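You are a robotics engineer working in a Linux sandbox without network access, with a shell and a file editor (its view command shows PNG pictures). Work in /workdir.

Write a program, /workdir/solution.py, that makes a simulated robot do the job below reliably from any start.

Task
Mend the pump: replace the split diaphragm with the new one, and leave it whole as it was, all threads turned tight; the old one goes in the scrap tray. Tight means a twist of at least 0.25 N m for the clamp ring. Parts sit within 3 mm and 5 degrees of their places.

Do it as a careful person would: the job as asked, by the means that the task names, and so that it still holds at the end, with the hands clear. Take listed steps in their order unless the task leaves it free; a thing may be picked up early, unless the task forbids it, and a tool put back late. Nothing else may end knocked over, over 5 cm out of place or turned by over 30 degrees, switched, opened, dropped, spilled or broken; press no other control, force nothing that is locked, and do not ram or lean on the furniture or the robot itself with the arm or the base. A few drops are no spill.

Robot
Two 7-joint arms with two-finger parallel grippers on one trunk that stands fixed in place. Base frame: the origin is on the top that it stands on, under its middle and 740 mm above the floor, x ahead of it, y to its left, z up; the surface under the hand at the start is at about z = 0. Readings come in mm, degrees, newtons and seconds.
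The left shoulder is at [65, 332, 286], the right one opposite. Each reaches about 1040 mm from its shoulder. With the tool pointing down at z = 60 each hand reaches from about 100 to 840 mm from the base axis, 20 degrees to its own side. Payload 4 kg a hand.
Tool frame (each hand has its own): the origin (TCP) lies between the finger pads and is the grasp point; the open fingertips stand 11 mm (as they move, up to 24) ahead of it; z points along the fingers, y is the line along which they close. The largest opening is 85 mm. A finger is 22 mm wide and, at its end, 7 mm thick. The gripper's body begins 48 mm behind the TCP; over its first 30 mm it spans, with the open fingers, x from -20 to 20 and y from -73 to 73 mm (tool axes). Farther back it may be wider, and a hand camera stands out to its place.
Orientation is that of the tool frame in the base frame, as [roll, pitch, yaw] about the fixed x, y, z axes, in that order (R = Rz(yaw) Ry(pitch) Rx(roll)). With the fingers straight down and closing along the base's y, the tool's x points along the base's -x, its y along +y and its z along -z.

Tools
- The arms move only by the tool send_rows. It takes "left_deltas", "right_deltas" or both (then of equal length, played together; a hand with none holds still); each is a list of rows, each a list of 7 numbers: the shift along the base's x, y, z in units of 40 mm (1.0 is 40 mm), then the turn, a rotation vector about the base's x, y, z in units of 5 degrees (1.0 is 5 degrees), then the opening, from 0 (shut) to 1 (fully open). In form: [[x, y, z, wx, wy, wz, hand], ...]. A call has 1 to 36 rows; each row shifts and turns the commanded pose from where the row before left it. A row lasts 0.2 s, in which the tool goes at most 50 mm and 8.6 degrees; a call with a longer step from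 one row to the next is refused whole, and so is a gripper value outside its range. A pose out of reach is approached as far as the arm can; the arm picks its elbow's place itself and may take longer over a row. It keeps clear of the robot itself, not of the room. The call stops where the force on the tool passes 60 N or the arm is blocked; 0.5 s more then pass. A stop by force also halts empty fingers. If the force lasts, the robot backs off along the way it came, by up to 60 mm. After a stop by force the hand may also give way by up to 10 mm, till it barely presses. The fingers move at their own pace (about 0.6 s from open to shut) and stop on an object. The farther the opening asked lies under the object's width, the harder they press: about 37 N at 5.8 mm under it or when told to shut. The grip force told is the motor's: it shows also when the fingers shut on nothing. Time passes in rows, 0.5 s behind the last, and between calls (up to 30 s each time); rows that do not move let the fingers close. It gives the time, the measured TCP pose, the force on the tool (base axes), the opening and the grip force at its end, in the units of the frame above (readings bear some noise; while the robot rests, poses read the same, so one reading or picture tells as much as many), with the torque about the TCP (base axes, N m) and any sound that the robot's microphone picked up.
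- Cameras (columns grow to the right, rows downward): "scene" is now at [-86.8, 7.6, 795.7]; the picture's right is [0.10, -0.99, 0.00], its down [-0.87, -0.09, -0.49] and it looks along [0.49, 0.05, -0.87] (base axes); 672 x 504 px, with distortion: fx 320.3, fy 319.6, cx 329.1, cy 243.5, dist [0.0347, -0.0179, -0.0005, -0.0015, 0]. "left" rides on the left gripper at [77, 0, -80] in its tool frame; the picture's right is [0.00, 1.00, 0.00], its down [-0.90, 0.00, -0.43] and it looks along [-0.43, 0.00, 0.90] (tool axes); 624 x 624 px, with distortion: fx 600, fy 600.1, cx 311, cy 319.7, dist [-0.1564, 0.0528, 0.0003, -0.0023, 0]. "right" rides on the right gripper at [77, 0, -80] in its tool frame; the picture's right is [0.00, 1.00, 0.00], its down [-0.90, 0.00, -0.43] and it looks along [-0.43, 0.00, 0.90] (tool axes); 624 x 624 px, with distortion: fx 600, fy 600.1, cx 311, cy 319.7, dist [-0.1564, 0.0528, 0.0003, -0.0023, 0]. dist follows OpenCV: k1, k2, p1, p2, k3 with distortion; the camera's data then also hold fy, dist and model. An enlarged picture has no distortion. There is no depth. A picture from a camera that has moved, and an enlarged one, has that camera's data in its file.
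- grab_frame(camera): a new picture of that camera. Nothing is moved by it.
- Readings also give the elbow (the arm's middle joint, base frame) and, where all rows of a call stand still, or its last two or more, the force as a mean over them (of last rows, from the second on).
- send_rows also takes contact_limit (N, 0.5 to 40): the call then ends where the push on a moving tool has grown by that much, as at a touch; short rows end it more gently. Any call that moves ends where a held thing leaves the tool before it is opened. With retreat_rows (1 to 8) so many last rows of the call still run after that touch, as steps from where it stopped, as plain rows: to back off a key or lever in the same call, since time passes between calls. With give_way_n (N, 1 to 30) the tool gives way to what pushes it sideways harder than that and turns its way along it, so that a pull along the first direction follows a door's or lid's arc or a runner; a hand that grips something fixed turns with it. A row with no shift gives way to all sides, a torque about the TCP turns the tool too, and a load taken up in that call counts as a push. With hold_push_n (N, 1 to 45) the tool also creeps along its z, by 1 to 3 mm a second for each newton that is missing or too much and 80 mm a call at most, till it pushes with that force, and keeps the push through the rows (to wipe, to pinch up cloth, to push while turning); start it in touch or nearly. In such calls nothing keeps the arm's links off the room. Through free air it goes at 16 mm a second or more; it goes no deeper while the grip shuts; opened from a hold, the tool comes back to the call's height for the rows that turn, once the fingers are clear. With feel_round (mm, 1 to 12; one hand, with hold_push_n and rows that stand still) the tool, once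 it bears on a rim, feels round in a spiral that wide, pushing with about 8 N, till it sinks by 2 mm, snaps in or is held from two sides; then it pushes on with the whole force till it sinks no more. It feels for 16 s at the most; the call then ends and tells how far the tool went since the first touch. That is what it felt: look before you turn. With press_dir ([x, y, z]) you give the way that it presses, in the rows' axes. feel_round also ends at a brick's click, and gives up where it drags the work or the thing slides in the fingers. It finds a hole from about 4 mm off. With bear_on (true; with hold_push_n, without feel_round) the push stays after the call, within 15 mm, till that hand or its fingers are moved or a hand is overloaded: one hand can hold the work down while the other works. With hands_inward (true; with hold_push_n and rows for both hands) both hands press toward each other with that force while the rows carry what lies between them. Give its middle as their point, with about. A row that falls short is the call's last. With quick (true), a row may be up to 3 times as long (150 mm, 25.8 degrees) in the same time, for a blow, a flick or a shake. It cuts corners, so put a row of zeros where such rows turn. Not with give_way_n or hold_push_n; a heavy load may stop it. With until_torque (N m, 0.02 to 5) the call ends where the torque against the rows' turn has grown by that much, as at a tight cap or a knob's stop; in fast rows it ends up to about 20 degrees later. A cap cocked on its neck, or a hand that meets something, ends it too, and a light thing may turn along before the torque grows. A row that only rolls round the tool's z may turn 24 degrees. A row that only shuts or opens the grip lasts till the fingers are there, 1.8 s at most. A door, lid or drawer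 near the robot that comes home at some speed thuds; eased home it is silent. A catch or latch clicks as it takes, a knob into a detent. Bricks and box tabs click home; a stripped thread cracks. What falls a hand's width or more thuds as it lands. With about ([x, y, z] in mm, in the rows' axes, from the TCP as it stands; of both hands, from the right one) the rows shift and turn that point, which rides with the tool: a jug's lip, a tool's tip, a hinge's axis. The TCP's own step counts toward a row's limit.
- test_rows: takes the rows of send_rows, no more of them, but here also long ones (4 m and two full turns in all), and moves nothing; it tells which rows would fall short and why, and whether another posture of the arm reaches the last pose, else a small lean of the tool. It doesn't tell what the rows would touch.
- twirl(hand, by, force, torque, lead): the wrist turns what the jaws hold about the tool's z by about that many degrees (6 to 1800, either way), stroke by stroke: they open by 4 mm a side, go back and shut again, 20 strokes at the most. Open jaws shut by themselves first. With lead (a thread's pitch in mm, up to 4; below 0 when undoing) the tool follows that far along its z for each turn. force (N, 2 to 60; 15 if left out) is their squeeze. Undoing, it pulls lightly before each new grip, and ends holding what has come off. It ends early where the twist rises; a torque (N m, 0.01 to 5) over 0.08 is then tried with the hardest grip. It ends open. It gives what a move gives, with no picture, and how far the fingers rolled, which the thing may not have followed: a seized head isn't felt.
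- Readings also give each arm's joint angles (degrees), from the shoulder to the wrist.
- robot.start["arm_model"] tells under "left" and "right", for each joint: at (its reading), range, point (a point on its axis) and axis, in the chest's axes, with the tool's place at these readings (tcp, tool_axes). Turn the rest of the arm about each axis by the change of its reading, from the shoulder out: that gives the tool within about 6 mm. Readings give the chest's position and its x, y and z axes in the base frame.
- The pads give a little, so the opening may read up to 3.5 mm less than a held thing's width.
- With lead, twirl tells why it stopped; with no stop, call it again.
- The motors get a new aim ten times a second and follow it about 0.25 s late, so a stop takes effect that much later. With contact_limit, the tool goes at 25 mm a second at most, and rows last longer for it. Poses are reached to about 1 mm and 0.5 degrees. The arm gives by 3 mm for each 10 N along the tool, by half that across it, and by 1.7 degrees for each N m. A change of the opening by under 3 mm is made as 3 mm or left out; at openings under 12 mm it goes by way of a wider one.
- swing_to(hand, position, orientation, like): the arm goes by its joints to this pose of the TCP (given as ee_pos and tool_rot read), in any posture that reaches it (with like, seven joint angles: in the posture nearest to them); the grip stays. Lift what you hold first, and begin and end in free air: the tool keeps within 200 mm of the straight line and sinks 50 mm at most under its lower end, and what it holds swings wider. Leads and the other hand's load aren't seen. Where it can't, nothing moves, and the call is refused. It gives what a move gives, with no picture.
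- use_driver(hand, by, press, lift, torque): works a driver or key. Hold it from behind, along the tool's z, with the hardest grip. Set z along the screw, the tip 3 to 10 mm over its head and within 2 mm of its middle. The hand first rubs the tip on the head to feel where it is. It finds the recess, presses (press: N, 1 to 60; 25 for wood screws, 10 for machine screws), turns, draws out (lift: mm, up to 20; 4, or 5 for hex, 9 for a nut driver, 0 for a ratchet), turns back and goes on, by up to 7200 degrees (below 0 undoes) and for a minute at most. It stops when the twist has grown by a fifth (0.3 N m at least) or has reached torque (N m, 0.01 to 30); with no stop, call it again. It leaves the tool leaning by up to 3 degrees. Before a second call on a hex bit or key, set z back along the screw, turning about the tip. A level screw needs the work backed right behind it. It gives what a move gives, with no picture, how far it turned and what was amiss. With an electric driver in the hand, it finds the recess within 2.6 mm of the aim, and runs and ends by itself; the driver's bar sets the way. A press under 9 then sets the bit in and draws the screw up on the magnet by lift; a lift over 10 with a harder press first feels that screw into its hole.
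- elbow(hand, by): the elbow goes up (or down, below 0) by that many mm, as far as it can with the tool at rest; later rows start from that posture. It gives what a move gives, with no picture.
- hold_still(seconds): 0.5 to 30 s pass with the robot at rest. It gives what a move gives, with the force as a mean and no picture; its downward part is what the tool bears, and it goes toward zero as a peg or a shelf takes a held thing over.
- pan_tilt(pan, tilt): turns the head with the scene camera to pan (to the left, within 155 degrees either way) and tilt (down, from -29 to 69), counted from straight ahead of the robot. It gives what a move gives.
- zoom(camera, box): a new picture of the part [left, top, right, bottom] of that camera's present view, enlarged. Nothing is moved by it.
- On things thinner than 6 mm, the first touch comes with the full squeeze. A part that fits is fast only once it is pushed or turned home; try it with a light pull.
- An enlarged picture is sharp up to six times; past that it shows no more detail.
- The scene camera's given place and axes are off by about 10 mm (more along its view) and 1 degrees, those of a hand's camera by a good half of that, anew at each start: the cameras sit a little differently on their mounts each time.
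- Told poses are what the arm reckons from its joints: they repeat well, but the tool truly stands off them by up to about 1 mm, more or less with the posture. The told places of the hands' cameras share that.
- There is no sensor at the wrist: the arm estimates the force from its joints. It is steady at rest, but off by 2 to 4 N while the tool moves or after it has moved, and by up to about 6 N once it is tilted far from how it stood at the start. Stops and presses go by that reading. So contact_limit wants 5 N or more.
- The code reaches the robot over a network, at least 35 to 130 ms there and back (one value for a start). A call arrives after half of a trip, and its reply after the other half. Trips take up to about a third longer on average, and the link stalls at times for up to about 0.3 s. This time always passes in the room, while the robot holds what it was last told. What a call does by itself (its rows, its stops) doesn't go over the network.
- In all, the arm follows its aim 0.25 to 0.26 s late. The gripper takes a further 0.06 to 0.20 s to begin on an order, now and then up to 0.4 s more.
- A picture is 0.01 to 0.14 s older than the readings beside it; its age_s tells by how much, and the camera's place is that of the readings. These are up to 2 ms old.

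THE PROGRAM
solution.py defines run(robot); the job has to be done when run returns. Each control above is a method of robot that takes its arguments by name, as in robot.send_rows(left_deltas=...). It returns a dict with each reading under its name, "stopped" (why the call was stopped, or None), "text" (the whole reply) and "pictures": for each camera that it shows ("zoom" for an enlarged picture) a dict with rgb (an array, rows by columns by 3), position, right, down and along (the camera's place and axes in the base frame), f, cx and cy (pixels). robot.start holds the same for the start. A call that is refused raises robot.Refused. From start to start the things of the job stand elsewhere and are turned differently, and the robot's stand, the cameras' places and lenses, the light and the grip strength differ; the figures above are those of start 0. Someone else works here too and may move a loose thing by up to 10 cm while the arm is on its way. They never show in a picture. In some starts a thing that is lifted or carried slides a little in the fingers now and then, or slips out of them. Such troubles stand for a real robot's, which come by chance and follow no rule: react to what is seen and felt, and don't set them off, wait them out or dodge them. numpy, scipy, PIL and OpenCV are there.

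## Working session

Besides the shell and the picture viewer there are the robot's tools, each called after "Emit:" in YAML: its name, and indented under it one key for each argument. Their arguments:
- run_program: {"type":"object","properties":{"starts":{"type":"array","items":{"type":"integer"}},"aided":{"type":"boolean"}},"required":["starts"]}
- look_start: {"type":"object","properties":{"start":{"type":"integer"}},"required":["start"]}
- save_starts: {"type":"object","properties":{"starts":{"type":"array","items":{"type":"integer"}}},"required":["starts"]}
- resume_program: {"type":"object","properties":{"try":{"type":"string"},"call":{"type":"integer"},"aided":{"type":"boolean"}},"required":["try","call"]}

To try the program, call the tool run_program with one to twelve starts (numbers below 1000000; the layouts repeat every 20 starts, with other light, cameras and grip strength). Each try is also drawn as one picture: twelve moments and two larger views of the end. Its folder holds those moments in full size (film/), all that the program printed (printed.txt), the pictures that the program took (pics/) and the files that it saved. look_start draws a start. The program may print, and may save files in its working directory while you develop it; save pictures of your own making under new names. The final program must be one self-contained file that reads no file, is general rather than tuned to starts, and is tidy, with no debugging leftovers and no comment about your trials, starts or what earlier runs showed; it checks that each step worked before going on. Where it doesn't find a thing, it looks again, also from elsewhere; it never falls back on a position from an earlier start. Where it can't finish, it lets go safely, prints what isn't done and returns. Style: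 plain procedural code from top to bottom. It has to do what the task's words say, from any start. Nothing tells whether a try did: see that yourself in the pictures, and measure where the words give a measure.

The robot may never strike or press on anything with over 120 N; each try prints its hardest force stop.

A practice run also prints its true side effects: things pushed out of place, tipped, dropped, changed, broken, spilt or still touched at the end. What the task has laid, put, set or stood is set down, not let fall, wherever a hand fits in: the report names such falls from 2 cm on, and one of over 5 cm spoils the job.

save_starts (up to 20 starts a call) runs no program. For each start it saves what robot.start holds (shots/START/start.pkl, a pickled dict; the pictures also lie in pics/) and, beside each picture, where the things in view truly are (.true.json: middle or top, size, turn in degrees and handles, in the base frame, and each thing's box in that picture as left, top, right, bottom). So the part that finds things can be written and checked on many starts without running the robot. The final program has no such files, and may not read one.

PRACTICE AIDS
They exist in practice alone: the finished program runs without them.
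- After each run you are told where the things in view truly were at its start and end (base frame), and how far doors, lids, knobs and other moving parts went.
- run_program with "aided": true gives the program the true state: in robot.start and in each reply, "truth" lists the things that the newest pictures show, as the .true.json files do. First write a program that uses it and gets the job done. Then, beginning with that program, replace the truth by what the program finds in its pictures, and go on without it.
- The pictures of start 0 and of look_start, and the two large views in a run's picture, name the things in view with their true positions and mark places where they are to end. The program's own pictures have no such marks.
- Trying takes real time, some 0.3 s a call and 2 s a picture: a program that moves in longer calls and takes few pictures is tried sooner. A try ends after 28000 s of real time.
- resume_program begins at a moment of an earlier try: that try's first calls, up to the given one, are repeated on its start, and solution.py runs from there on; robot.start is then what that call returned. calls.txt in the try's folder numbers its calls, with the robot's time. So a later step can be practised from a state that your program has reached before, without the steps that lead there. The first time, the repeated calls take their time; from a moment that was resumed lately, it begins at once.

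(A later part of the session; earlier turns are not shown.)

View /workdir/v/a.png

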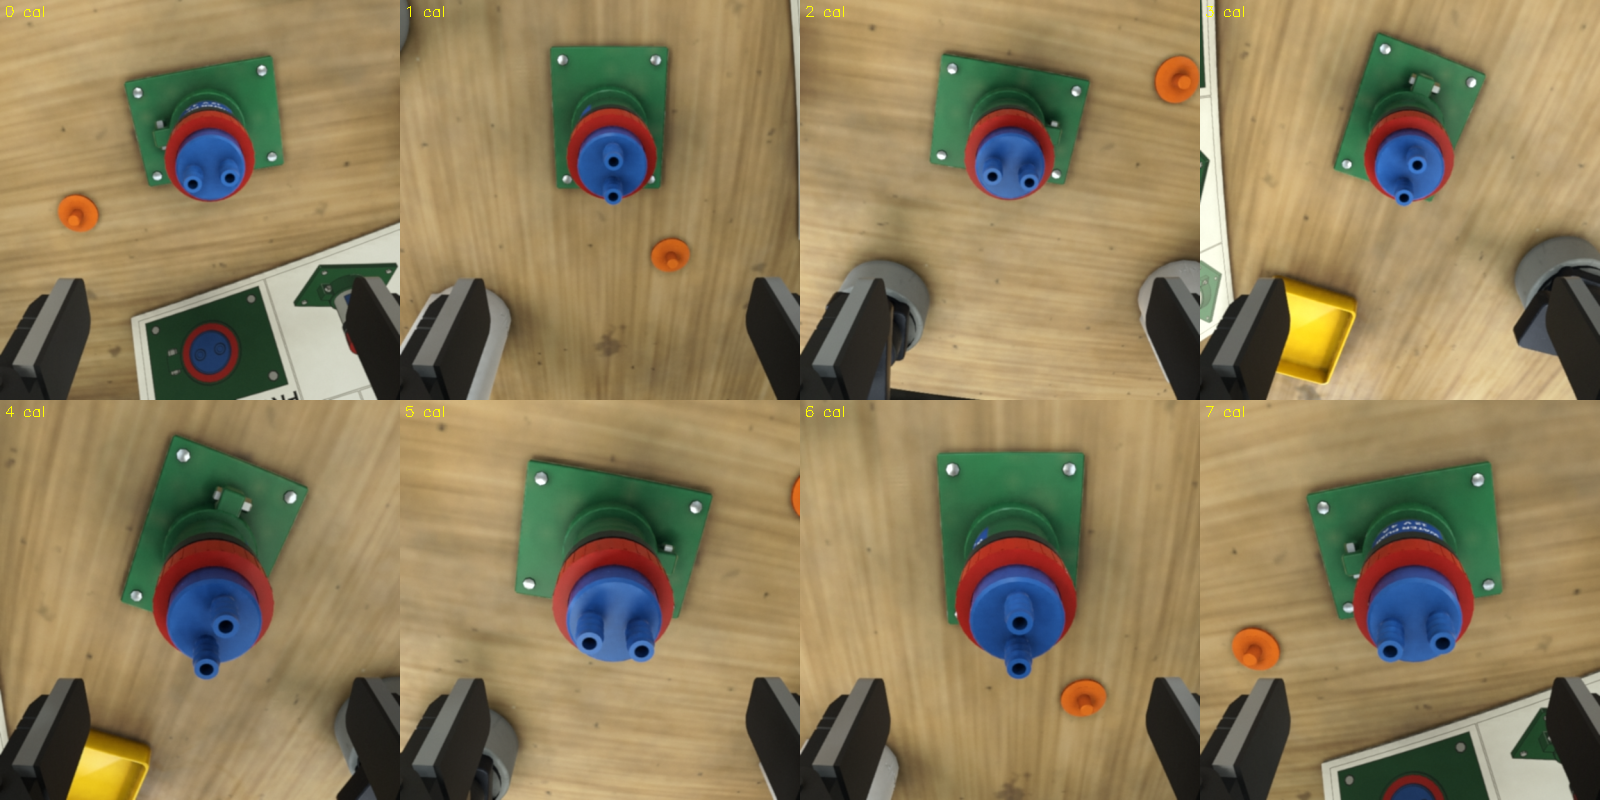

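```bash
cd /workdir; cat > cal0.py <<'EOF'
import pickle,cv2,numpy as np
from scipy.optimize import least_squares
from scipy.spatial.transform import Rotation as Rot
from scipy import ndimage as ni
L=pickle.load(open('v/log007.pkl','rb'))
def cam(p,m):
    R=np.array([p['right'],p['down'],p['along']]).T
    u,_,vt=np.linalg.svd(R); R=u@vt
    return p['position']+R@m[:3], R@Rot.from_rotvec(np.radians(m[3:])).as_matrix()
def proj(p,m,X):
    C,R=cam(p,m); q=(X-C)@R; x=q[:,0]/q[:,2]; y=q[:,1]/q[:,2]
    k1,k2,p1,p2,k3=p.get('dist',np.zeros(5)); r=x*x+y*y; k=1+k1*r+k2*r*r+k3*r**3
    return np.c_[p['f']*(x*k+2*p1*x*y+p2*(r+2*x*x))+p['cx'], p.get('fy',p['f'])*(y*k+p1*(r+2*y*y)+2*p2*x*y)+p['cy']]
def holes(mask):
    h=ni.binary_fill_holes(mask)&~mask
    n,lab,st,c=cv2.connectedComponentsWithStats(h.astype(np.uint8))
    return c[1:][(st[1:,4]>25)&(st[1:,4]<900)]
def model(g):
    x,y,a,bx,by,bz,hx,hz,ha,hox,hoy=g
    R=Rot.from_euler('z',a,degrees=True)
    B=R.apply([[bx,by,bz],[bx,-by,bz],[-bx,by,bz],[-bx,-by,bz]])
    H=Rot.from_euler('z',ha,degrees=True).apply([[hx,0,hz],[-hx,0,hz]])+[hox,hoy,0]
    return np.vstack([B,H])+[x,y,0]
if __name__=='__main__':
  g0=np.array([220,-100,-90,55,40,8,11,146,-90,0,0.])
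  obs=[]
  for e in L[:8]:
    p=e['pic']; im=cv2.GaussianBlur(p['rgb'].astype(np.float32),(0,0),0.7); r,g,b=im.transpose(2,0,1)
    green=(g>1.25*r)&(g>1.1*b); blue=(b>1.4*r)&(b>g*1.15)&(b>55)
    pts=[holes(green),holes(blue)]
    uv=proj(p,np.zeros(6),model(g0))
    for i in range(6):
        c=pts[i>=4]
        if len(c)==0: continue
        d=np.linalg.norm(c-uv[i],axis=1)
        if d.min()<28: obs.append((p,i,c[d.argmin()]))
  print(len(obs))
  def res(v):
    X=model(v[6:]); return np.r_[np.concatenate([proj(p,v[:6],X[i:i+1])[0]-c for p,i,c in obs]),(v[13]-146)*10]
  s=least_squares(res,np.r_[np.zeros(6),g0],loss='soft_l1',f_scale=0.5)
  np.set_printoptions(precision=2,suppress=True,linewidth=150)
  print(s.x); print(s.fun[:-1].reshape(-1,2).T); print([i for p,i,c in obs])
  np.save('v/m11.npy',s.x[:6])
EOF
python3 cal0.py
```

```text
38
[ -7.18   0.9   -7.04   0.29   0.19  -0.9  219.72 -99.36 -88.96  53.89  38.98  10.02  10.51 146.   -88.95   0.26  -0.1 ]
[[-0.27 -0.35 -0.2  -0.06 -0.38 -0.34  0.05  0.27  0.04  0.06  0.26 -0.01 -0.19 -0.21 -0.29  0.18  0.26 -0.02  0.29  0.4   0.07 -0.09  0.18  0.13
   0.15  0.25 -0.02  0.08 -0.17 -0.32 -0.41  0.09  0.21  0.11 -0.06  0.16 -0.   -0.03]
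 [ 0.09 -0.05 -0.04 -0.07  0.56  0.27  0.22  0.17 -0.1  -0.16 -0.29 -0.3  -0.25 -0.26 -0.44  0.32 -0.    0.2   0.15 -0.01  0.55  0.36  0.13 -0.09
  -0.34 -0.43 -0.18 -0.1   0.28  0.22  0.06 -0.01 -0.01 -0.06  0.02 -0.09 -0.17  0.01]]
[0, 1, 2, 3, 4, 5, 2, 3, 4, 5, 0, 2, 3, 4, 5, 0, 1, 2, 4, 5, 0, 1, 2, 4, 5, 0, 2, 3, 4, 5, 2, 3, 4, 5, 1, 2, 3, 5]
```

```bash
cd /workdir; python3 - <<'EOF'
import pickle,cv2,numpy as np
ims=[]
for i in range(20):
    s=pickle.load(open(f'shots/{i}/start.pkl','rb'))
    for c in ['left','right']:
        im=cv2.resize(s['pictures'][c]['rgb'][:,:,::-1],(240,240),interpolation=cv2.INTER_AREA).copy(); cv2.putText(im,f'{i}{c[0]}',(4,18),0,0.6,(0,0,255),2); ims.append(im)
cv2.imwrite('v/a.png',np.vstack([np.hstack(ims[k:k+8]) for k in range(0,40,8)]))
EOF
```

```text
(no output)
```

View /workdir/v/a.png

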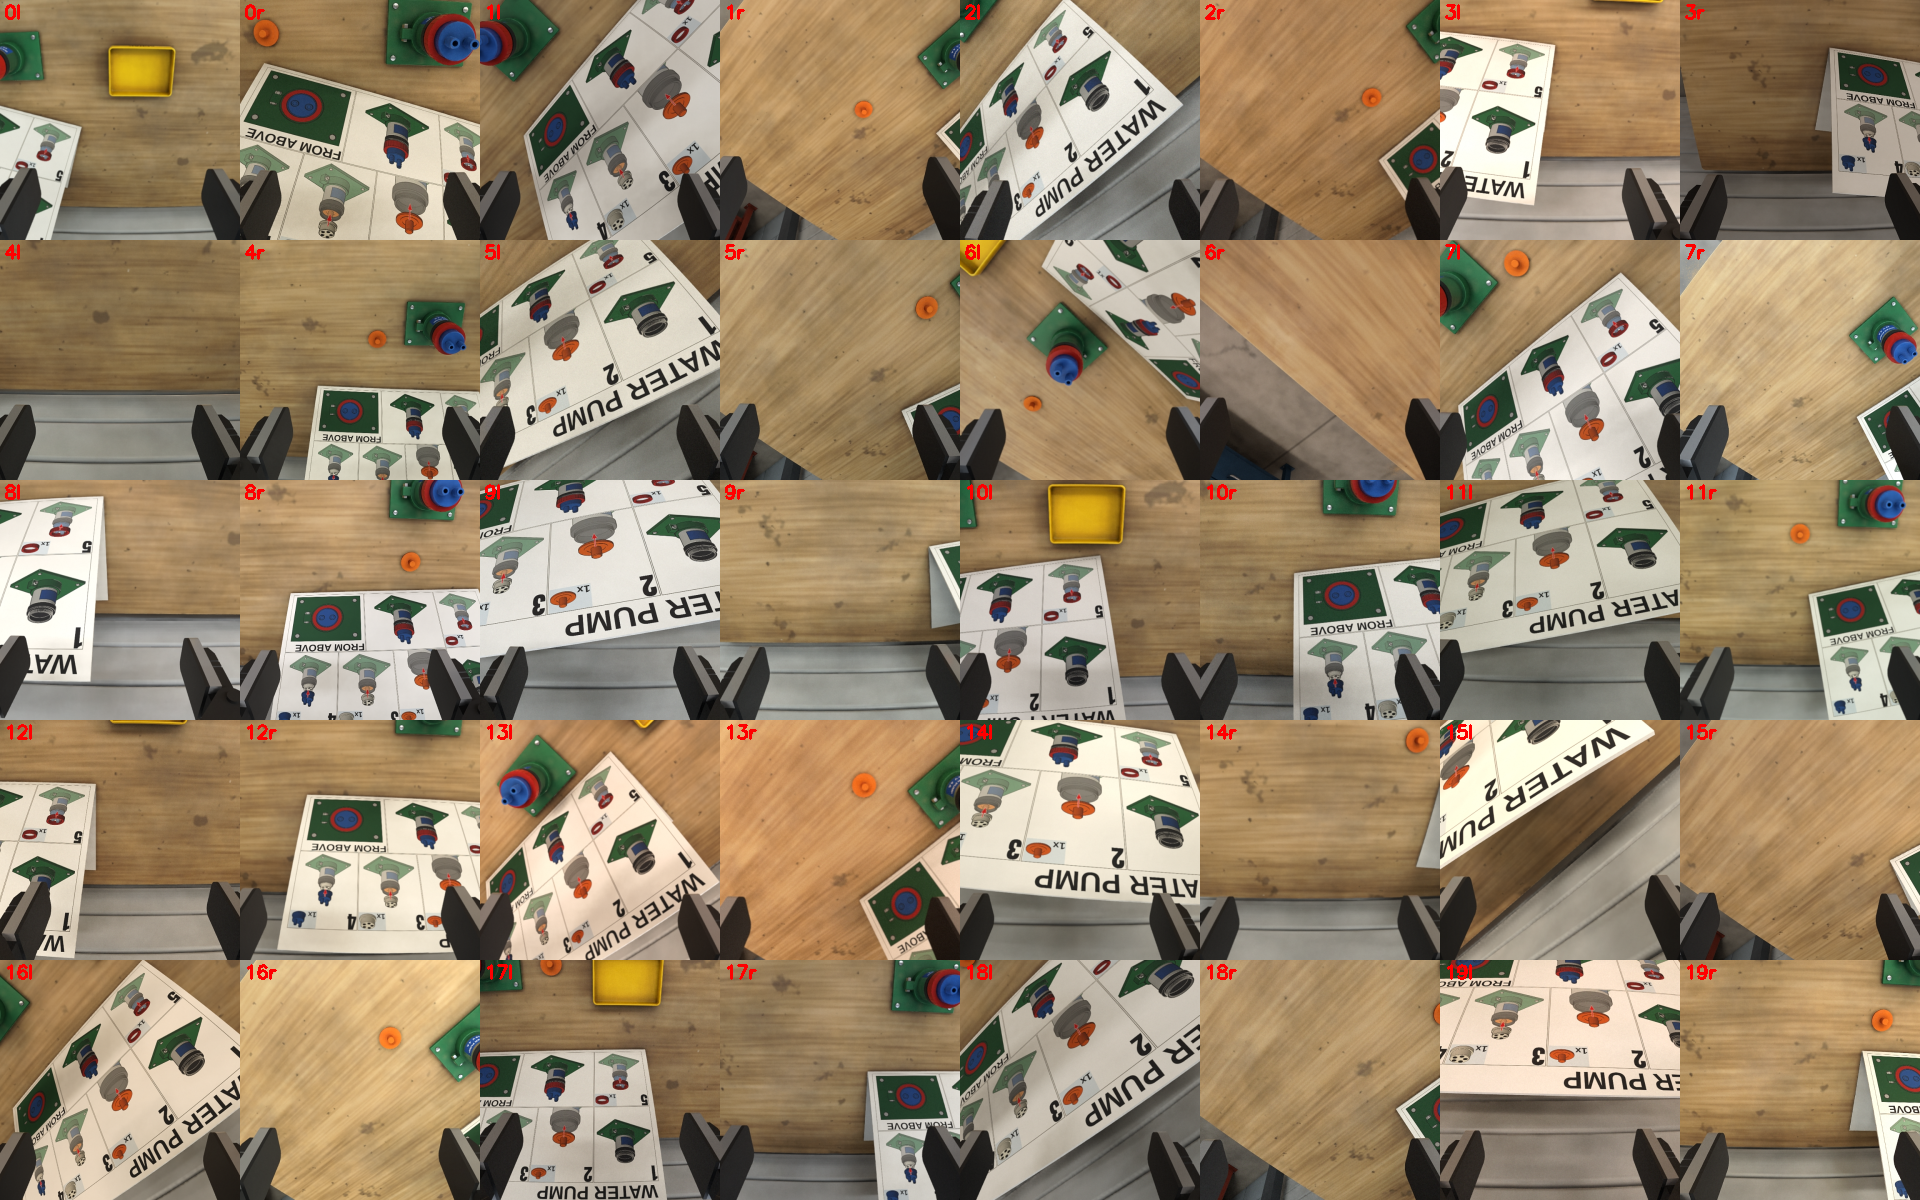

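```bash
cd /workdir; cat > col0.py <<'EOF'
import pickle,cv2,numpy as np,json
def norm(rgb):
    im=cv2.GaussianBlur(rgb.astype(np.float32),(0,0),0.8)+4
    L=np.log(im); u=L[...,0]-L[...,1]; v=L[...,1]-L[...,2]
    w=(u>0.03)&(u<0.5)&(v>0.27)&(v<0.85)&(im[...,1]>35)
    m=[np.median(u[w]),np.median(v[w]),np.median(L[...,1][w])]
    return u-m[0],v-m[1],L[...,1]-m[2],m,w.mean()
if __name__=='__main__':
  import matplotlib; 
EOF
python3 - <<'EOF'
import sys; sys.path.insert(0,'/workdir')
import pickle,cv2,numpy as np,json,os
os.chdir('/workdir')
from col0 import norm
np.set_printoptions(precision=2,suppress=True)
for i in range(20):
    s=pickle.load(open(f'shots/{i}/start.pkl','rb'))
    line=f'{i:2d} '
    for c in ['scene','left','right']:
        u,v,l,m,f=norm(s['pictures'][c]['rgb']); line+=f' {c[0]} wood {m[0]:.2f} {m[1]:.2f} {np.exp(m[2]):3.0f}'
        for o in json.load(open(f'shots/{i}/pics/000_{c}.true.json'))['things']:
            if o['name']=='new diaphragm':
                b=o['box']; x,y=(b[0]+b[2])//2,(b[1]+b[3])//2
                line+=f' [or {u[y,x]:.2f} {v[y,x]:.2f} {l[y,x]:.2f}]'
    print(line)
H=np.zeros((600,700))
for f in ['v/log007.pkl','v/log008.pkl']:
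  for e in pickle.load(open(f,'rb')):
    u,v,l,m,_=norm(e['pic']['rgb']); H+=np.histogram2d(v.ravel(),u.ravel(),bins=[600,700],range=[[-1.5,1.5],[-1.5,2]])[0]
im=cv2.applyColorMap((np.log1p(H)/np.log1p(H.max())*255).astype(np.uint8),cv2.COLORMAP_TURBO)
for t in np.arange(-1.5,2,0.5):
    x=int((t+1.5)*200); cv2.line(im,(x,0),(x,599),(90,90,90),1); cv2.putText(im,f'u{t}',(x,12),0,0.4,(255,255,255),1); cv2.line(im,(0,x),(699,x),(90,90,90),1); cv2.putText(im,f'v{t}',(0,x),0,0.4,(255,255,255),1)
L=pickle.load(open('v/log008.pkl','rb'))
cv2.imwrite('v/a.png',np.hstack([im]+[cv2.resize(L[k]['pic']['rgb'][:,:,::-1],(600,600)) for k in (2,10)]))
EOF
```

```text
Traceback (most recent call last):
  File "<stdin>", line 13, in <module>
KeyError: 'box'
```

View /workdir/v/a.png

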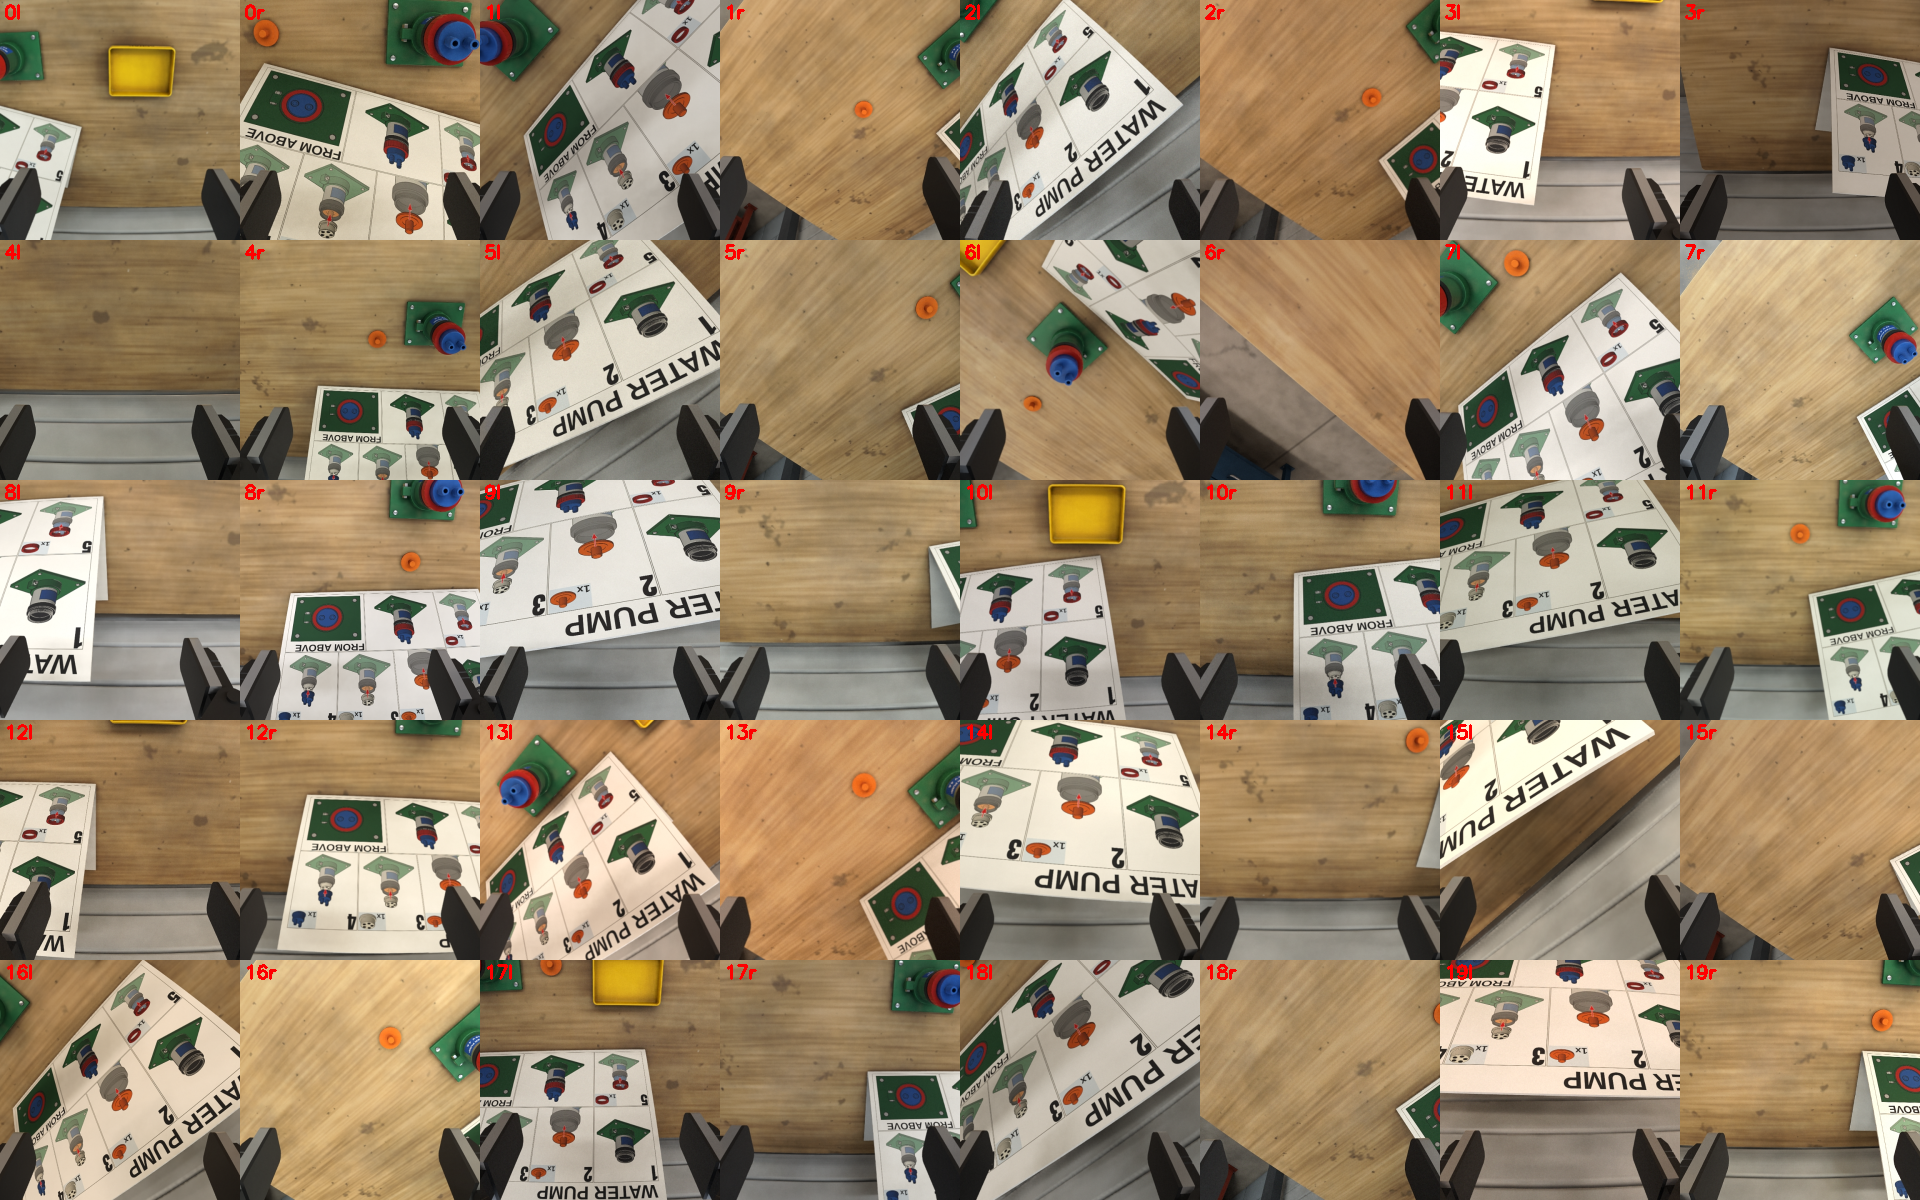

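```bash
cd /workdir; python3 - <<'EOF'
import sys; sys.path.insert(0,'/workdir')
import pickle,cv2,numpy as np,json,os
from col0 import norm
np.set_printoptions(precision=2,suppress=True)
for i in range(20):
    s=pickle.load(open(f'shots/{i}/start.pkl','rb'))
    line=f'{i:2d} '
    for c in ['scene','left','right']:
        u,v,l,m,f=norm(s['pictures'][c]['rgb']); line+=f' {c[0]} {m[0]:.2f} {m[1]:.2f} {np.exp(m[2]):3.0f}'
        for o in json.load(open(f'shots/{i}/pics/000_{c}.true.json'))['things']:
            if o['name']=='new diaphragm' and 'box' in o:
                b=o['box']; x,y=int(b[0]+b[2])//2,int(b[1]+b[3])//2
                line+=f' [or {u[y,x]:.2f} {v[y,x]:.2f} {l[y,x]:.2f}]'
    print(line)
H=np.zeros((600,700))
for f in ['v/log007.pkl','v/log008.pkl']:
  for e in pickle.load(open(f,'rb')):
    u,v,l,m,_=norm(e['pic']['rgb']); H+=np.histogram2d(v.ravel(),u.ravel(),bins=[600,700],range=[[-1.5,1.5],[-1.5,2]])[0]
im=cv2.applyColorMap((np.log1p(H)/np.log1p(H.max())*255).astype(np.uint8),cv2.COLORMAP_TURBO)
for t in np.arange(-1.5,2,0.5):
    x=int((t+1.5)*200); cv2.line(im,(x,0),(x,599),(90,90,90),1); cv2.putText(im,f'u{t}',(x,12),0,0.4,(255,255,255),1); cv2.line(im,(0,x),(699,x),(90,90,90),1); cv2.putText(im,f'v{t}',(0,x),0,0.4,(255,255,255),1)
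L=pickle.load(open('v/log008.pkl','rb'))
cv2.imwrite('v/a.png',np.hstack([im]+[cv2.resize(L[k]['pic']['rgb'][:,:,::-1],(600,600)) for k in (2,10)]))
EOF
```

```text
 0  s 0.20 0.40 135 [or 0.56 0.71 -0.36] l 0.17 0.36 127 r 0.22 0.42 121 [or 0.65 0.83 -0.46]
 1  s 0.22 0.38 118 [or 0.70 1.03 -0.58] l 0.21 0.36 107 r 0.23 0.40 144 [or 0.68 0.75 -0.59]
 2  s 0.20 0.37 126 [or 0.68 1.01 -0.58] l 0.19 0.35 130 r 0.28 0.41 129 [or 0.63 0.75 -0.57]
 3  s 0.20 0.36 140 [or 0.56 0.74 -0.44] l 0.25 0.39 142 r 0.25 0.42  94
 4  s 0.22 0.41 108 [or 0.54 0.36 -0.53] l 0.19 0.39 111 r 0.17 0.38 134 [or 0.72 0.85 -0.76]
 5  s 0.23 0.42 115 [or 0.63 0.79 -0.50] l 0.21 0.39 112 r 0.18 0.34 138 [or 0.72 0.85 -0.79]
 6  s 0.24 0.39 113 [or 0.83 1.14 -0.84] l 0.20 0.33 138 [or 0.86 0.88 -1.15] r 0.25 0.36 141Traceback (most recent call last):
  File "<stdin>", line 13, in <module>
IndexError: index 639 is out of bounds for axis 1 with size 624
```

View /workdir/v/a.png

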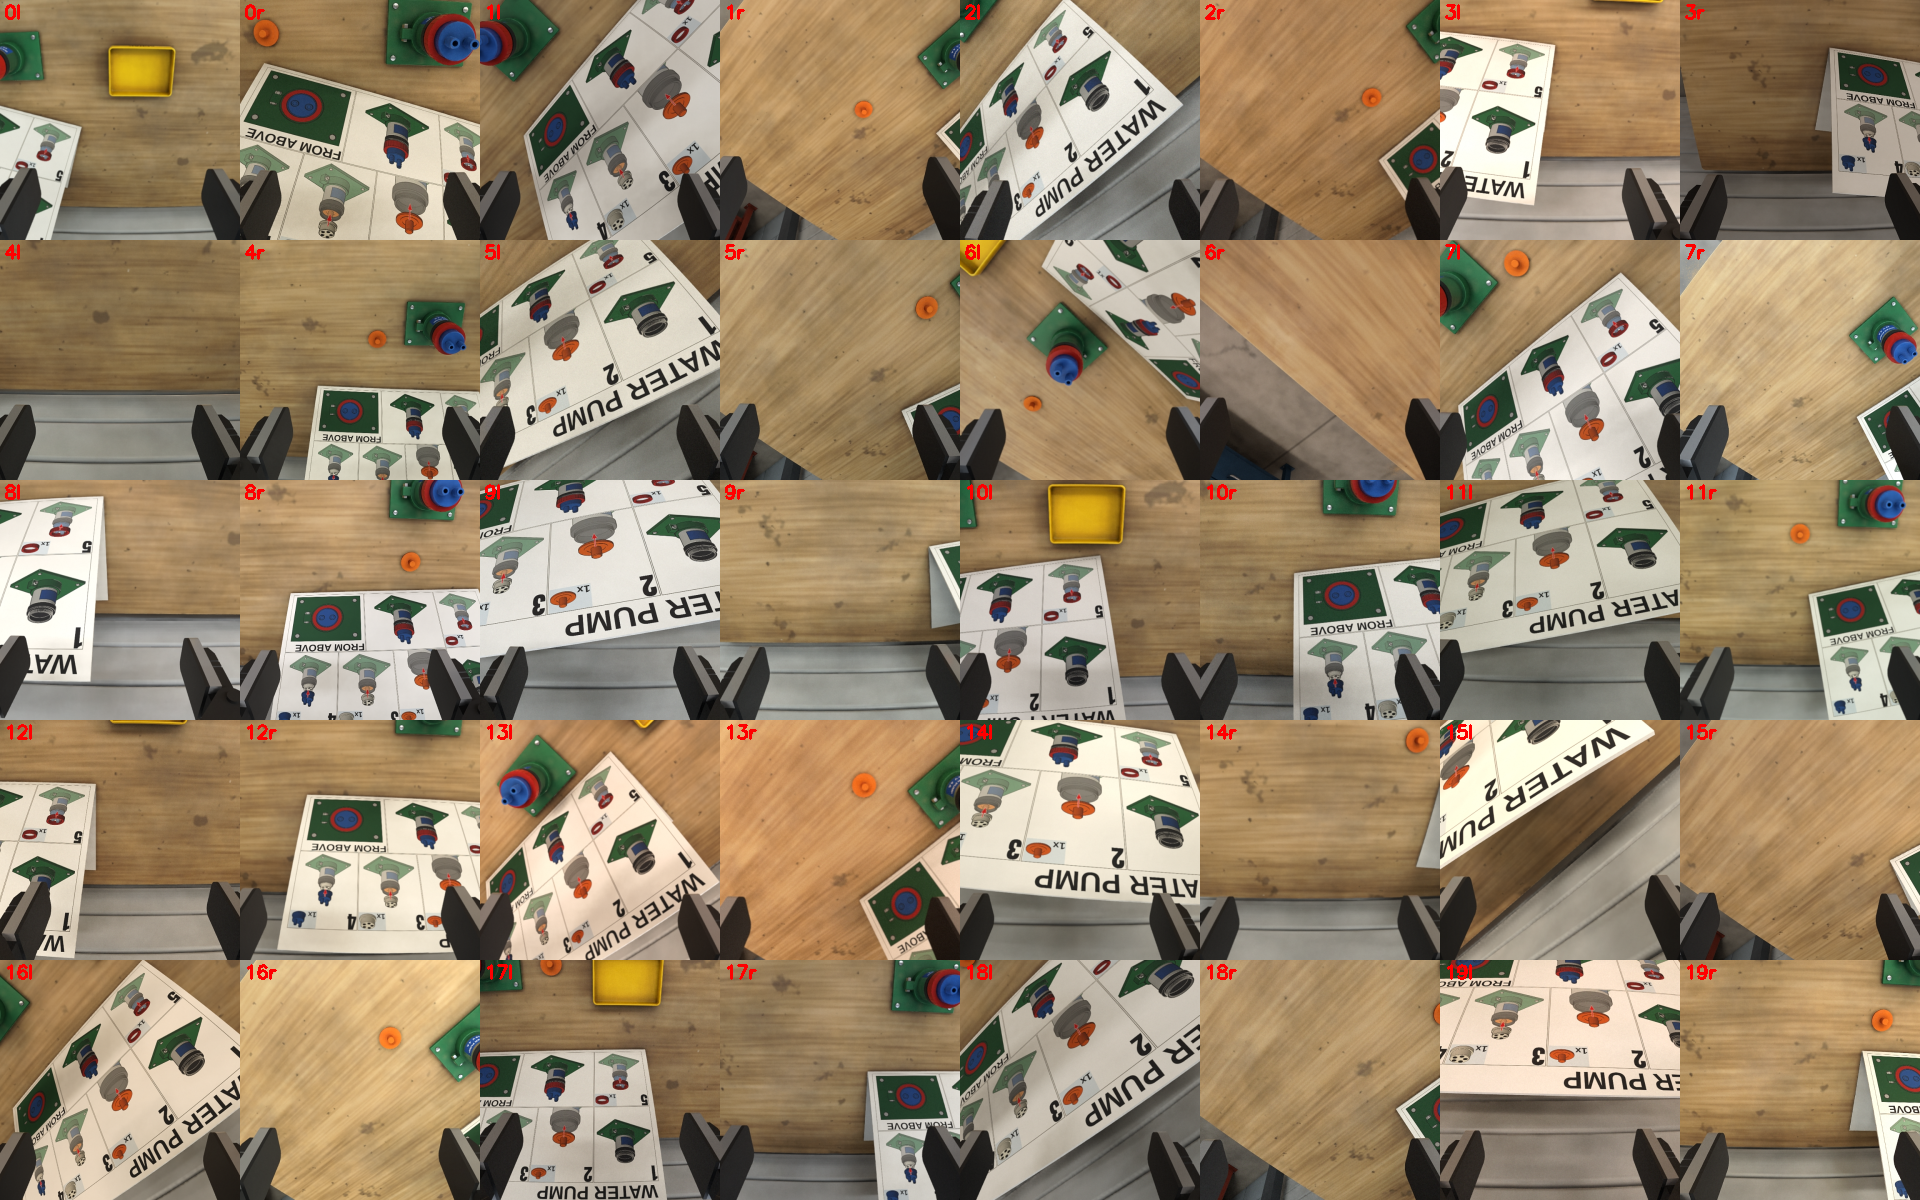

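```bash
cd /workdir; python3 - <<'EOF'
import sys; sys.path.insert(0,'/workdir')
import pickle,cv2,numpy as np,json,os
from col0 import norm
H=np.zeros((600,700)); H2=H.copy()
for f in ['v/log007.pkl','v/log008.pkl']:
  for e in pickle.load(open(f,'rb')):
    u,v,l,m,_=norm(e['pic']['rgb']); H+=np.histogram2d(v.ravel(),u.ravel(),bins=[600,700],range=[[-1.5,1.5],[-1.5,2]])[0]
for i in range(20):
    s=pickle.load(open(f'shots/{i}/start.pkl','rb'))
    for c in ['scene','left','right']:
        u,v,l,m,_=norm(s['pictures'][c]['rgb']); H2+=np.histogram2d(v.ravel(),u.ravel(),bins=[600,700],range=[[-1.5,1.5],[-1.5,2]])[0]
out=[]
for H in (H,H2):
  im=cv2.applyColorMap((np.log1p(H)/np.log1p(H.max())*255).astype(np.uint8),cv2.COLORMAP_TURBO)
  for t in np.arange(-1.5,2,0.5):
    x=int((t+1.5)*200); cv2.line(im,(x,0),(x,599),(90,90,90),1); cv2.putText(im,f'u{t}',(x,12),0,0.4,(255,255,255),1); cv2.line(im,(0,x),(699,x),(90,90,90),1); cv2.putText(im,f'v{t}',(0,x),0,0.4,(255,255,255),1)
  out.append(im)
L=pickle.load(open('v/log008.pkl','rb'))
cv2.imwrite('v/b.png',np.hstack(out+[np.vstack([cv2.resize(L[k]['pic']['rgb'][250:,120:494,::-1],(300,300)) for k in (2,10)])]))
print('ok')
EOF
```

```text
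ok
```

View /workdir/v/b.png

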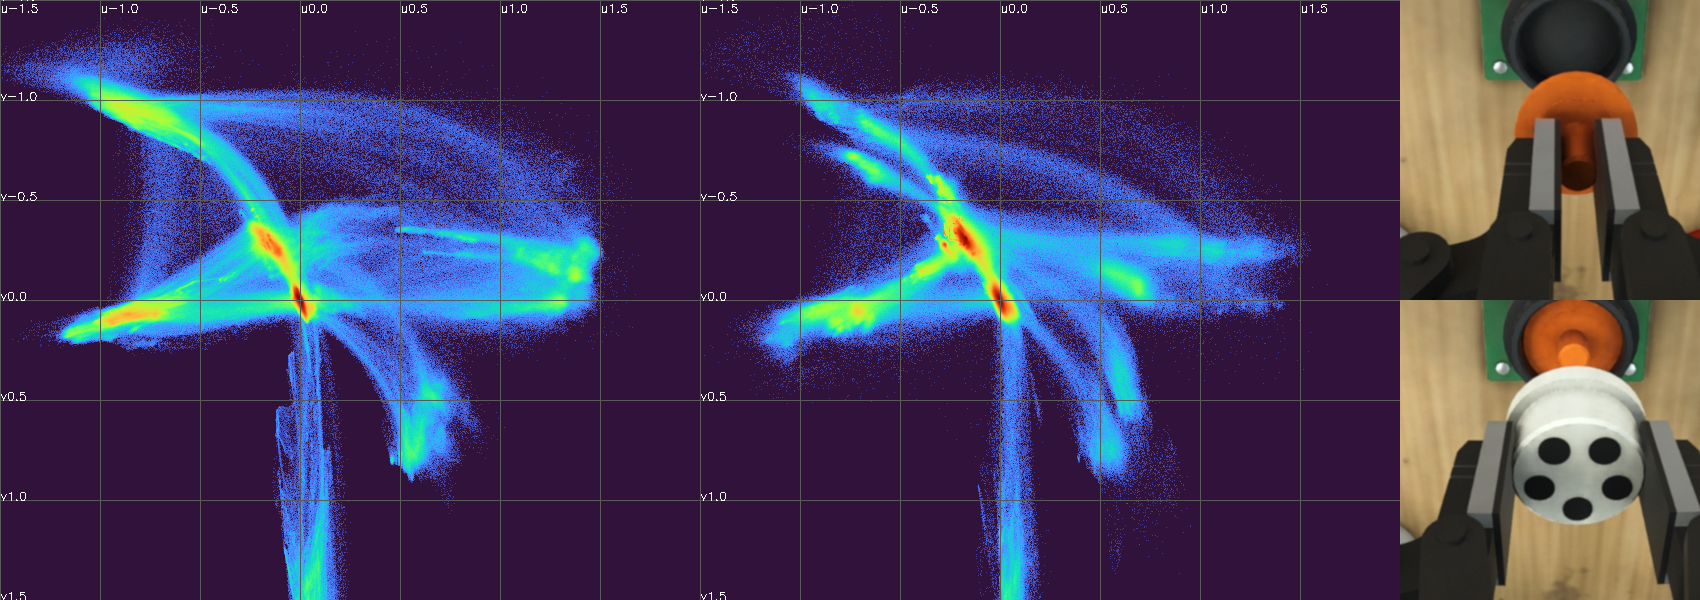

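```bash
cd /workdir; cat > dims.py <<'EOF'
import pickle,cv2,numpy as np
from scipy.optimize import least_squares
from scipy.spatial.transform import Rotation as Rot
from scipy import ndimage as ni
from col0 import norm
import cal0
np.set_printoptions(precision=2,suppress=True,linewidth=170)
L7=pickle.load(open('v/log007.pkl','rb')); L8=pickle.load(open('v/log008.pkl','rb'))
m=np.load('v/m11.npy')
A=np.linspace(0,2*np.pi,48,endpoint=False); D=np.c_[np.cos(A),np.sin(A)]
def circ(r,z,x=0): return np.c_[D*r+[x,0],np.full(len(D),z)]
def view(e):
    p=e['pic']; C,R=cal0.cam(p,m); u,v,l,_,_=norm(p['rgb'])
    return dict(C=C,R=R,u=u,v=v,l=l,p=p,K=np.array([[p['f'],0,p['cx']],[0,p['fy'],p['cy']],[0,0,1]]))
def rays(V,px): return cv2.undistortPoints(px.reshape(-1,1,2).astype(float),V['K'],V['p']['dist']).reshape(-1,2)
def hull(V,X,xy):
    q=(X-V['C'])@V['R']; s=((q[:,:2]/q[:,2:])@D.T).max(0); return (xy@D.T-s).max(1)
def gap(V,sh,p,R,xy):
    d=np.min([hull(V,X@R.T+p,xy) for X in sh[0]],0)
    if sh[1]: d=np.maximum(d,-np.max([hull(V,X@R.T+p,xy) for X in sh[1]],0))
    return d*np.linalg.norm(p-V['C'])
def mask(V,n):
    u,v,l=V['u'],V['v'],V['l']
    return {'clamp ring':(u>0.5)&(v<0.15),'pump head':(u<-0.35)&(v<-0.6),'new diaphragm':(u>0.28)&(v>0.22),'valve block':(v<-0.12)&(abs(u+0.12)<0.2)&(l>-0.1)}[n]
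def contour(V,n,c):
    M=mask(V,n)
    if n!='clamp ring': M=ni.binary_fill_holes(M)
    M=ni.binary_opening(M,iterations=2)
    lab,k=ni.label(M); uv=cal0.proj(V['p'],m,c[None])[0]
    yy,xx=np.nonzero(M); near=np.hypot(xx-uv[0],yy-uv[1])<90; M=lab==np.bincount(lab[yy,xx][near]).argmax()
    y,x=np.nonzero(M[:,1:]!=M[:,:-1]); y2,x2=np.nonzero(M[1:]!=M[:-1])
    P=np.r_[np.c_[x+0.5,y],np.c_[x2,y2+0.5]]
    return P[::max(1,len(P)//300)]
SH={'clamp ring':(lambda g:([np.r_[circ(g[0],0),circ(g[0],g[1]),circ(g[2],18)]],[circ(g[3],18),circ(g[3],g[4]),circ(g[5],0)]),[29,17,28.5,22,14,25]),
'pump head':(lambda g:([np.r_[circ(g[0],0),circ(g[0],g[1])],np.r_[circ(g[2],0),circ(g[2],g[3]),circ(g[4],g[5])],np.r_[circ(g[6],20,10.5),circ(g[6],43,10.5),circ(g[7],46,10.5)],np.r_[circ(g[6],20,-10.5),circ(g[6],43,-10.5),circ(g[7],46,-10.5)]],[]),[24.5,4,21.1,26,19.5,28,5,4.3]),
'new diaphragm':(lambda g:([np.r_[circ(g[0],0),circ(g[0],g[1])],np.r_[circ(g[2],0),circ(g[2],20)]],[]),[20.5,4,6]),
'valve block':(lambda g:([np.r_[circ(g[0],0),circ(g[0],g[1])],np.r_[circ(g[2],0),circ(g[2],23)]],[]),[20.5,8,17.5])}
SETS={'clamp ring':[L7[15],L8[24],L8[25],L7[14],L8[26]],'pump head':[L7[20],L8[16],L8[17],L7[19],L7[16]],'new diaphragm':[L8[0],L8[1],L7[0],L7[2],L7[7],L7[6]],'valve block':[L7[25],L8[8],L8[9],L7[24]]}
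ims=[]
for n,es in SETS.items():
    data=[]
    for e in es:
        V=view(e); o=[o for o in e['truth'] if o['name']==n][0]; c=np.array(o['centre']); p=c-[0,0,o['size'][2]/2]
        P=contour(V,n,c); data.append((V,p,o['yaw'],rays(V,P),P))
    f,g0=SH[n]; k=len(g0)
    def res(v):
        sh=f(v[:k]); out=[(v[:k]-g0)*0.3]
        for i,(V,p,y,xy,P) in enumerate(data):
            w=v[k+4*i:k+4*i+4]; out+=[gap(V,sh,p+w[:3],Rot.from_euler('z',y+w[3],degrees=True).as_matrix(),xy),[w[2]*1.0,w[3]*0.1]]
        return np.concatenate(out)
    s=least_squares(res,np.r_[g0,np.zeros(4*len(data))],loss='soft_l1',f_scale=0.5); s=least_squares(res,s.x,loss='cauchy',f_scale=0.25)
    print(n,s.x[:k],'med',np.median(abs(s.fun))); print(s.x[k:].reshape(-1,4).T)
    for i,(V,p,y,xy,P) in list(enumerate(data))[:3]:
        w=s.x[k+4*i:k+4*i+4]; d=gap(V,f(s.x[:k]),p+w[:3],Rot.from_euler('z',y+w[3],degrees=True).as_matrix(),xy)
        im=V['p']['rgb'][:,:,::-1].copy()
        for q,dd in zip(P,d): cv2.circle(im,(int(q[0]),int(q[1])),1,(0,255,0) if abs(dd)<0.4 else (255,0,255),-1)
        c=np.clip(P.mean(0).astype(int),160,464); ims.append(im[c[1]-160:c[1]+160,c[0]-160:c[0]+160])
cv2.imwrite('v/b.png',np.vstack([np.hstack(ims[k:k+6]) for k in (0,6)]))
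for e in [L7[25],L8[8],L8[9],L7[21]]:
    V=view(e); o=[o for o in e['truth'] if o['name']=='valve block'][0]
    M=mask(V,'valve block'); h=ni.binary_fill_holes(M)&(V['l']<-0.6); n,lab,st,c=cv2.connectedComponentsWithStats(h.astype(np.uint8)); c=c[1:][st[1:,4]>100]
    r=np.c_[rays(V,c),np.ones(len(c))]@V['R'].T; X=V['C']+r*((o['foot_top_z'][1]-V['C'][2])/r[:,2:]); d=X-X.mean(0)
    print(X.mean(0),o['centre'],np.linalg.norm(d,axis=1),np.degrees(np.arctan2(d[:,1],d[:,0]))-o['yaw'], np.sqrt(st[1:,4][st[1:,4]>100]/np.pi)*np.linalg.norm(X[0]-V['C'])/600)
EOF
python3 dims.py
```

```text
clamp ring [29.06 17.46 28.53 21.78 12.77 25.41] med 0.12268518539419726
[[-0.43 -0.17 -0.37  0.32 -0.12]
 [-0.9  -0.67 -0.57 -0.33  0.06]
 [-0.77 -0.   -0.11  0.71  1.14]
 [-0.54 -1.98  0.23 -1.24 -0.35]]
pump head [23.74  4.78 21.09 23.46 20.   25.21  4.81  4.59] med 0.11194090171819972
[[-0.24  0.05  0.44 -0.53 -0.09]
 [ 0.06  0.31  0.09  0.58  2.07]
 [ 0.25  0.03  0.23  0.21  2.41]
 [ 0.22  0.08 -0.13  2.11  0.46]]
new diaphragm [0.   0.03 0.  ] med 2.5658445236510506e-05
[[  -7.08   -6.23 -143.58    9.65 -145.14  -73.96]
 [  79.34   79.42  149.59  163.86  150.02  222.47]
 [ 167.43  117.79  346.43  346.43  276.03  275.94]
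 [  -0.      0.11   -0.     -0.     -0.     -0.  ]]
valve block [0.   0.01 0.  ] med 7.167529454362695e-05
[[ -7.75  -4.38  -3.67  -7.45]
 [ 78.01  80.84  79.4   78.78]
 [185.66 168.76 118.25 119.87]
 [  0.    -0.2  136.65   5.08]]
[170.39  30.53  23.  ] [171.0, 31.0, 12.0] [10.54 10.51 10.52 10.5  10.52] [216.92 144.97 -70.86  73.06   1.06] [3.42 3.44 3.27 3.29 3.21]
[170.59  30.65  23.  ] [171.0, 31.0, 12.0] [10.49 10.5  10.48 10.5  10.5 ] [217.17 145.   -71.09  73.05   1.03] [3.47 3.44 3.31 3.3  3.21]
[170.49  32.72  23.  ] [170.0, 31.0, 12.0] [ 8.81  8.84 12.58] [225.55 136.45   0.87] [3.58 3.59 3.18]
[ 219.64 -100.34  115.  ] [220.0, -100.0, 104.0] [10.5  10.52 10.53 10.51 10.5 ] [217.12 144.86 -71.07  73.1    1.06] [3.6  3.57 3.42 3.34 3.26]
```

```bash
cd /workdir; sed -i "s/return d\*np.linalg.norm(p-V\['C'\])/return d*V['s']/; s/P=contour(V,n,c); data/V['s']=np.linalg.norm(c-V['C']); P=contour(V,n,c); data/" dims.py; python3 dims.py | head -20 && echo done
```

```text
clamp ring [30.84 17.85 30.73 22.79 13.82 26.56] med 0.11464974162343465
[[  0.08   0.29   0.06   0.8    0.36]
 [ -5.38  -5.29  -5.07  -4.64  -4.32]
 [-10.84  -8.69  -5.82  -4.71  -4.37]
 [ -0.38  -0.38   0.67  -1.27  -1.05]]
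pump head [23.77  4.72 21.1  23.49 19.91 25.31  4.81  4.6 ] med 0.098222422965552
[[-0.23  0.06  0.44 -0.51 -0.08]
 [-0.02  0.26  0.02  0.52  2.  ]
 [ 0.09 -0.06  0.17  0.15  2.32]
 [ 0.18  0.   -0.1   2.04  0.42]]
new diaphragm [20.77  2.3   4.53] med 0.11914998197177486
[[  0.38   1.64   3.99   2.54   3.5    2.96]
 [ -0.83 -15.95   0.4    1.76   0.55   0.64]
 [ -0.05 -28.42  -2.45   1.82  -0.8    0.1 ]
 [  1.56  40.72  -1.55  -1.86   1.45  -0.32]]
valve block [ 31.86 -10.14  27.24] med 0.09808407951967335
[[  2.96   1.58   2.4    3.15]
 [-42.37 -44.21 -50.31 -42.76]
 [-88.89 -80.86 -67.43 -54.84]
 [  6.77  -2.93  -7.66  15.61]]
done
```

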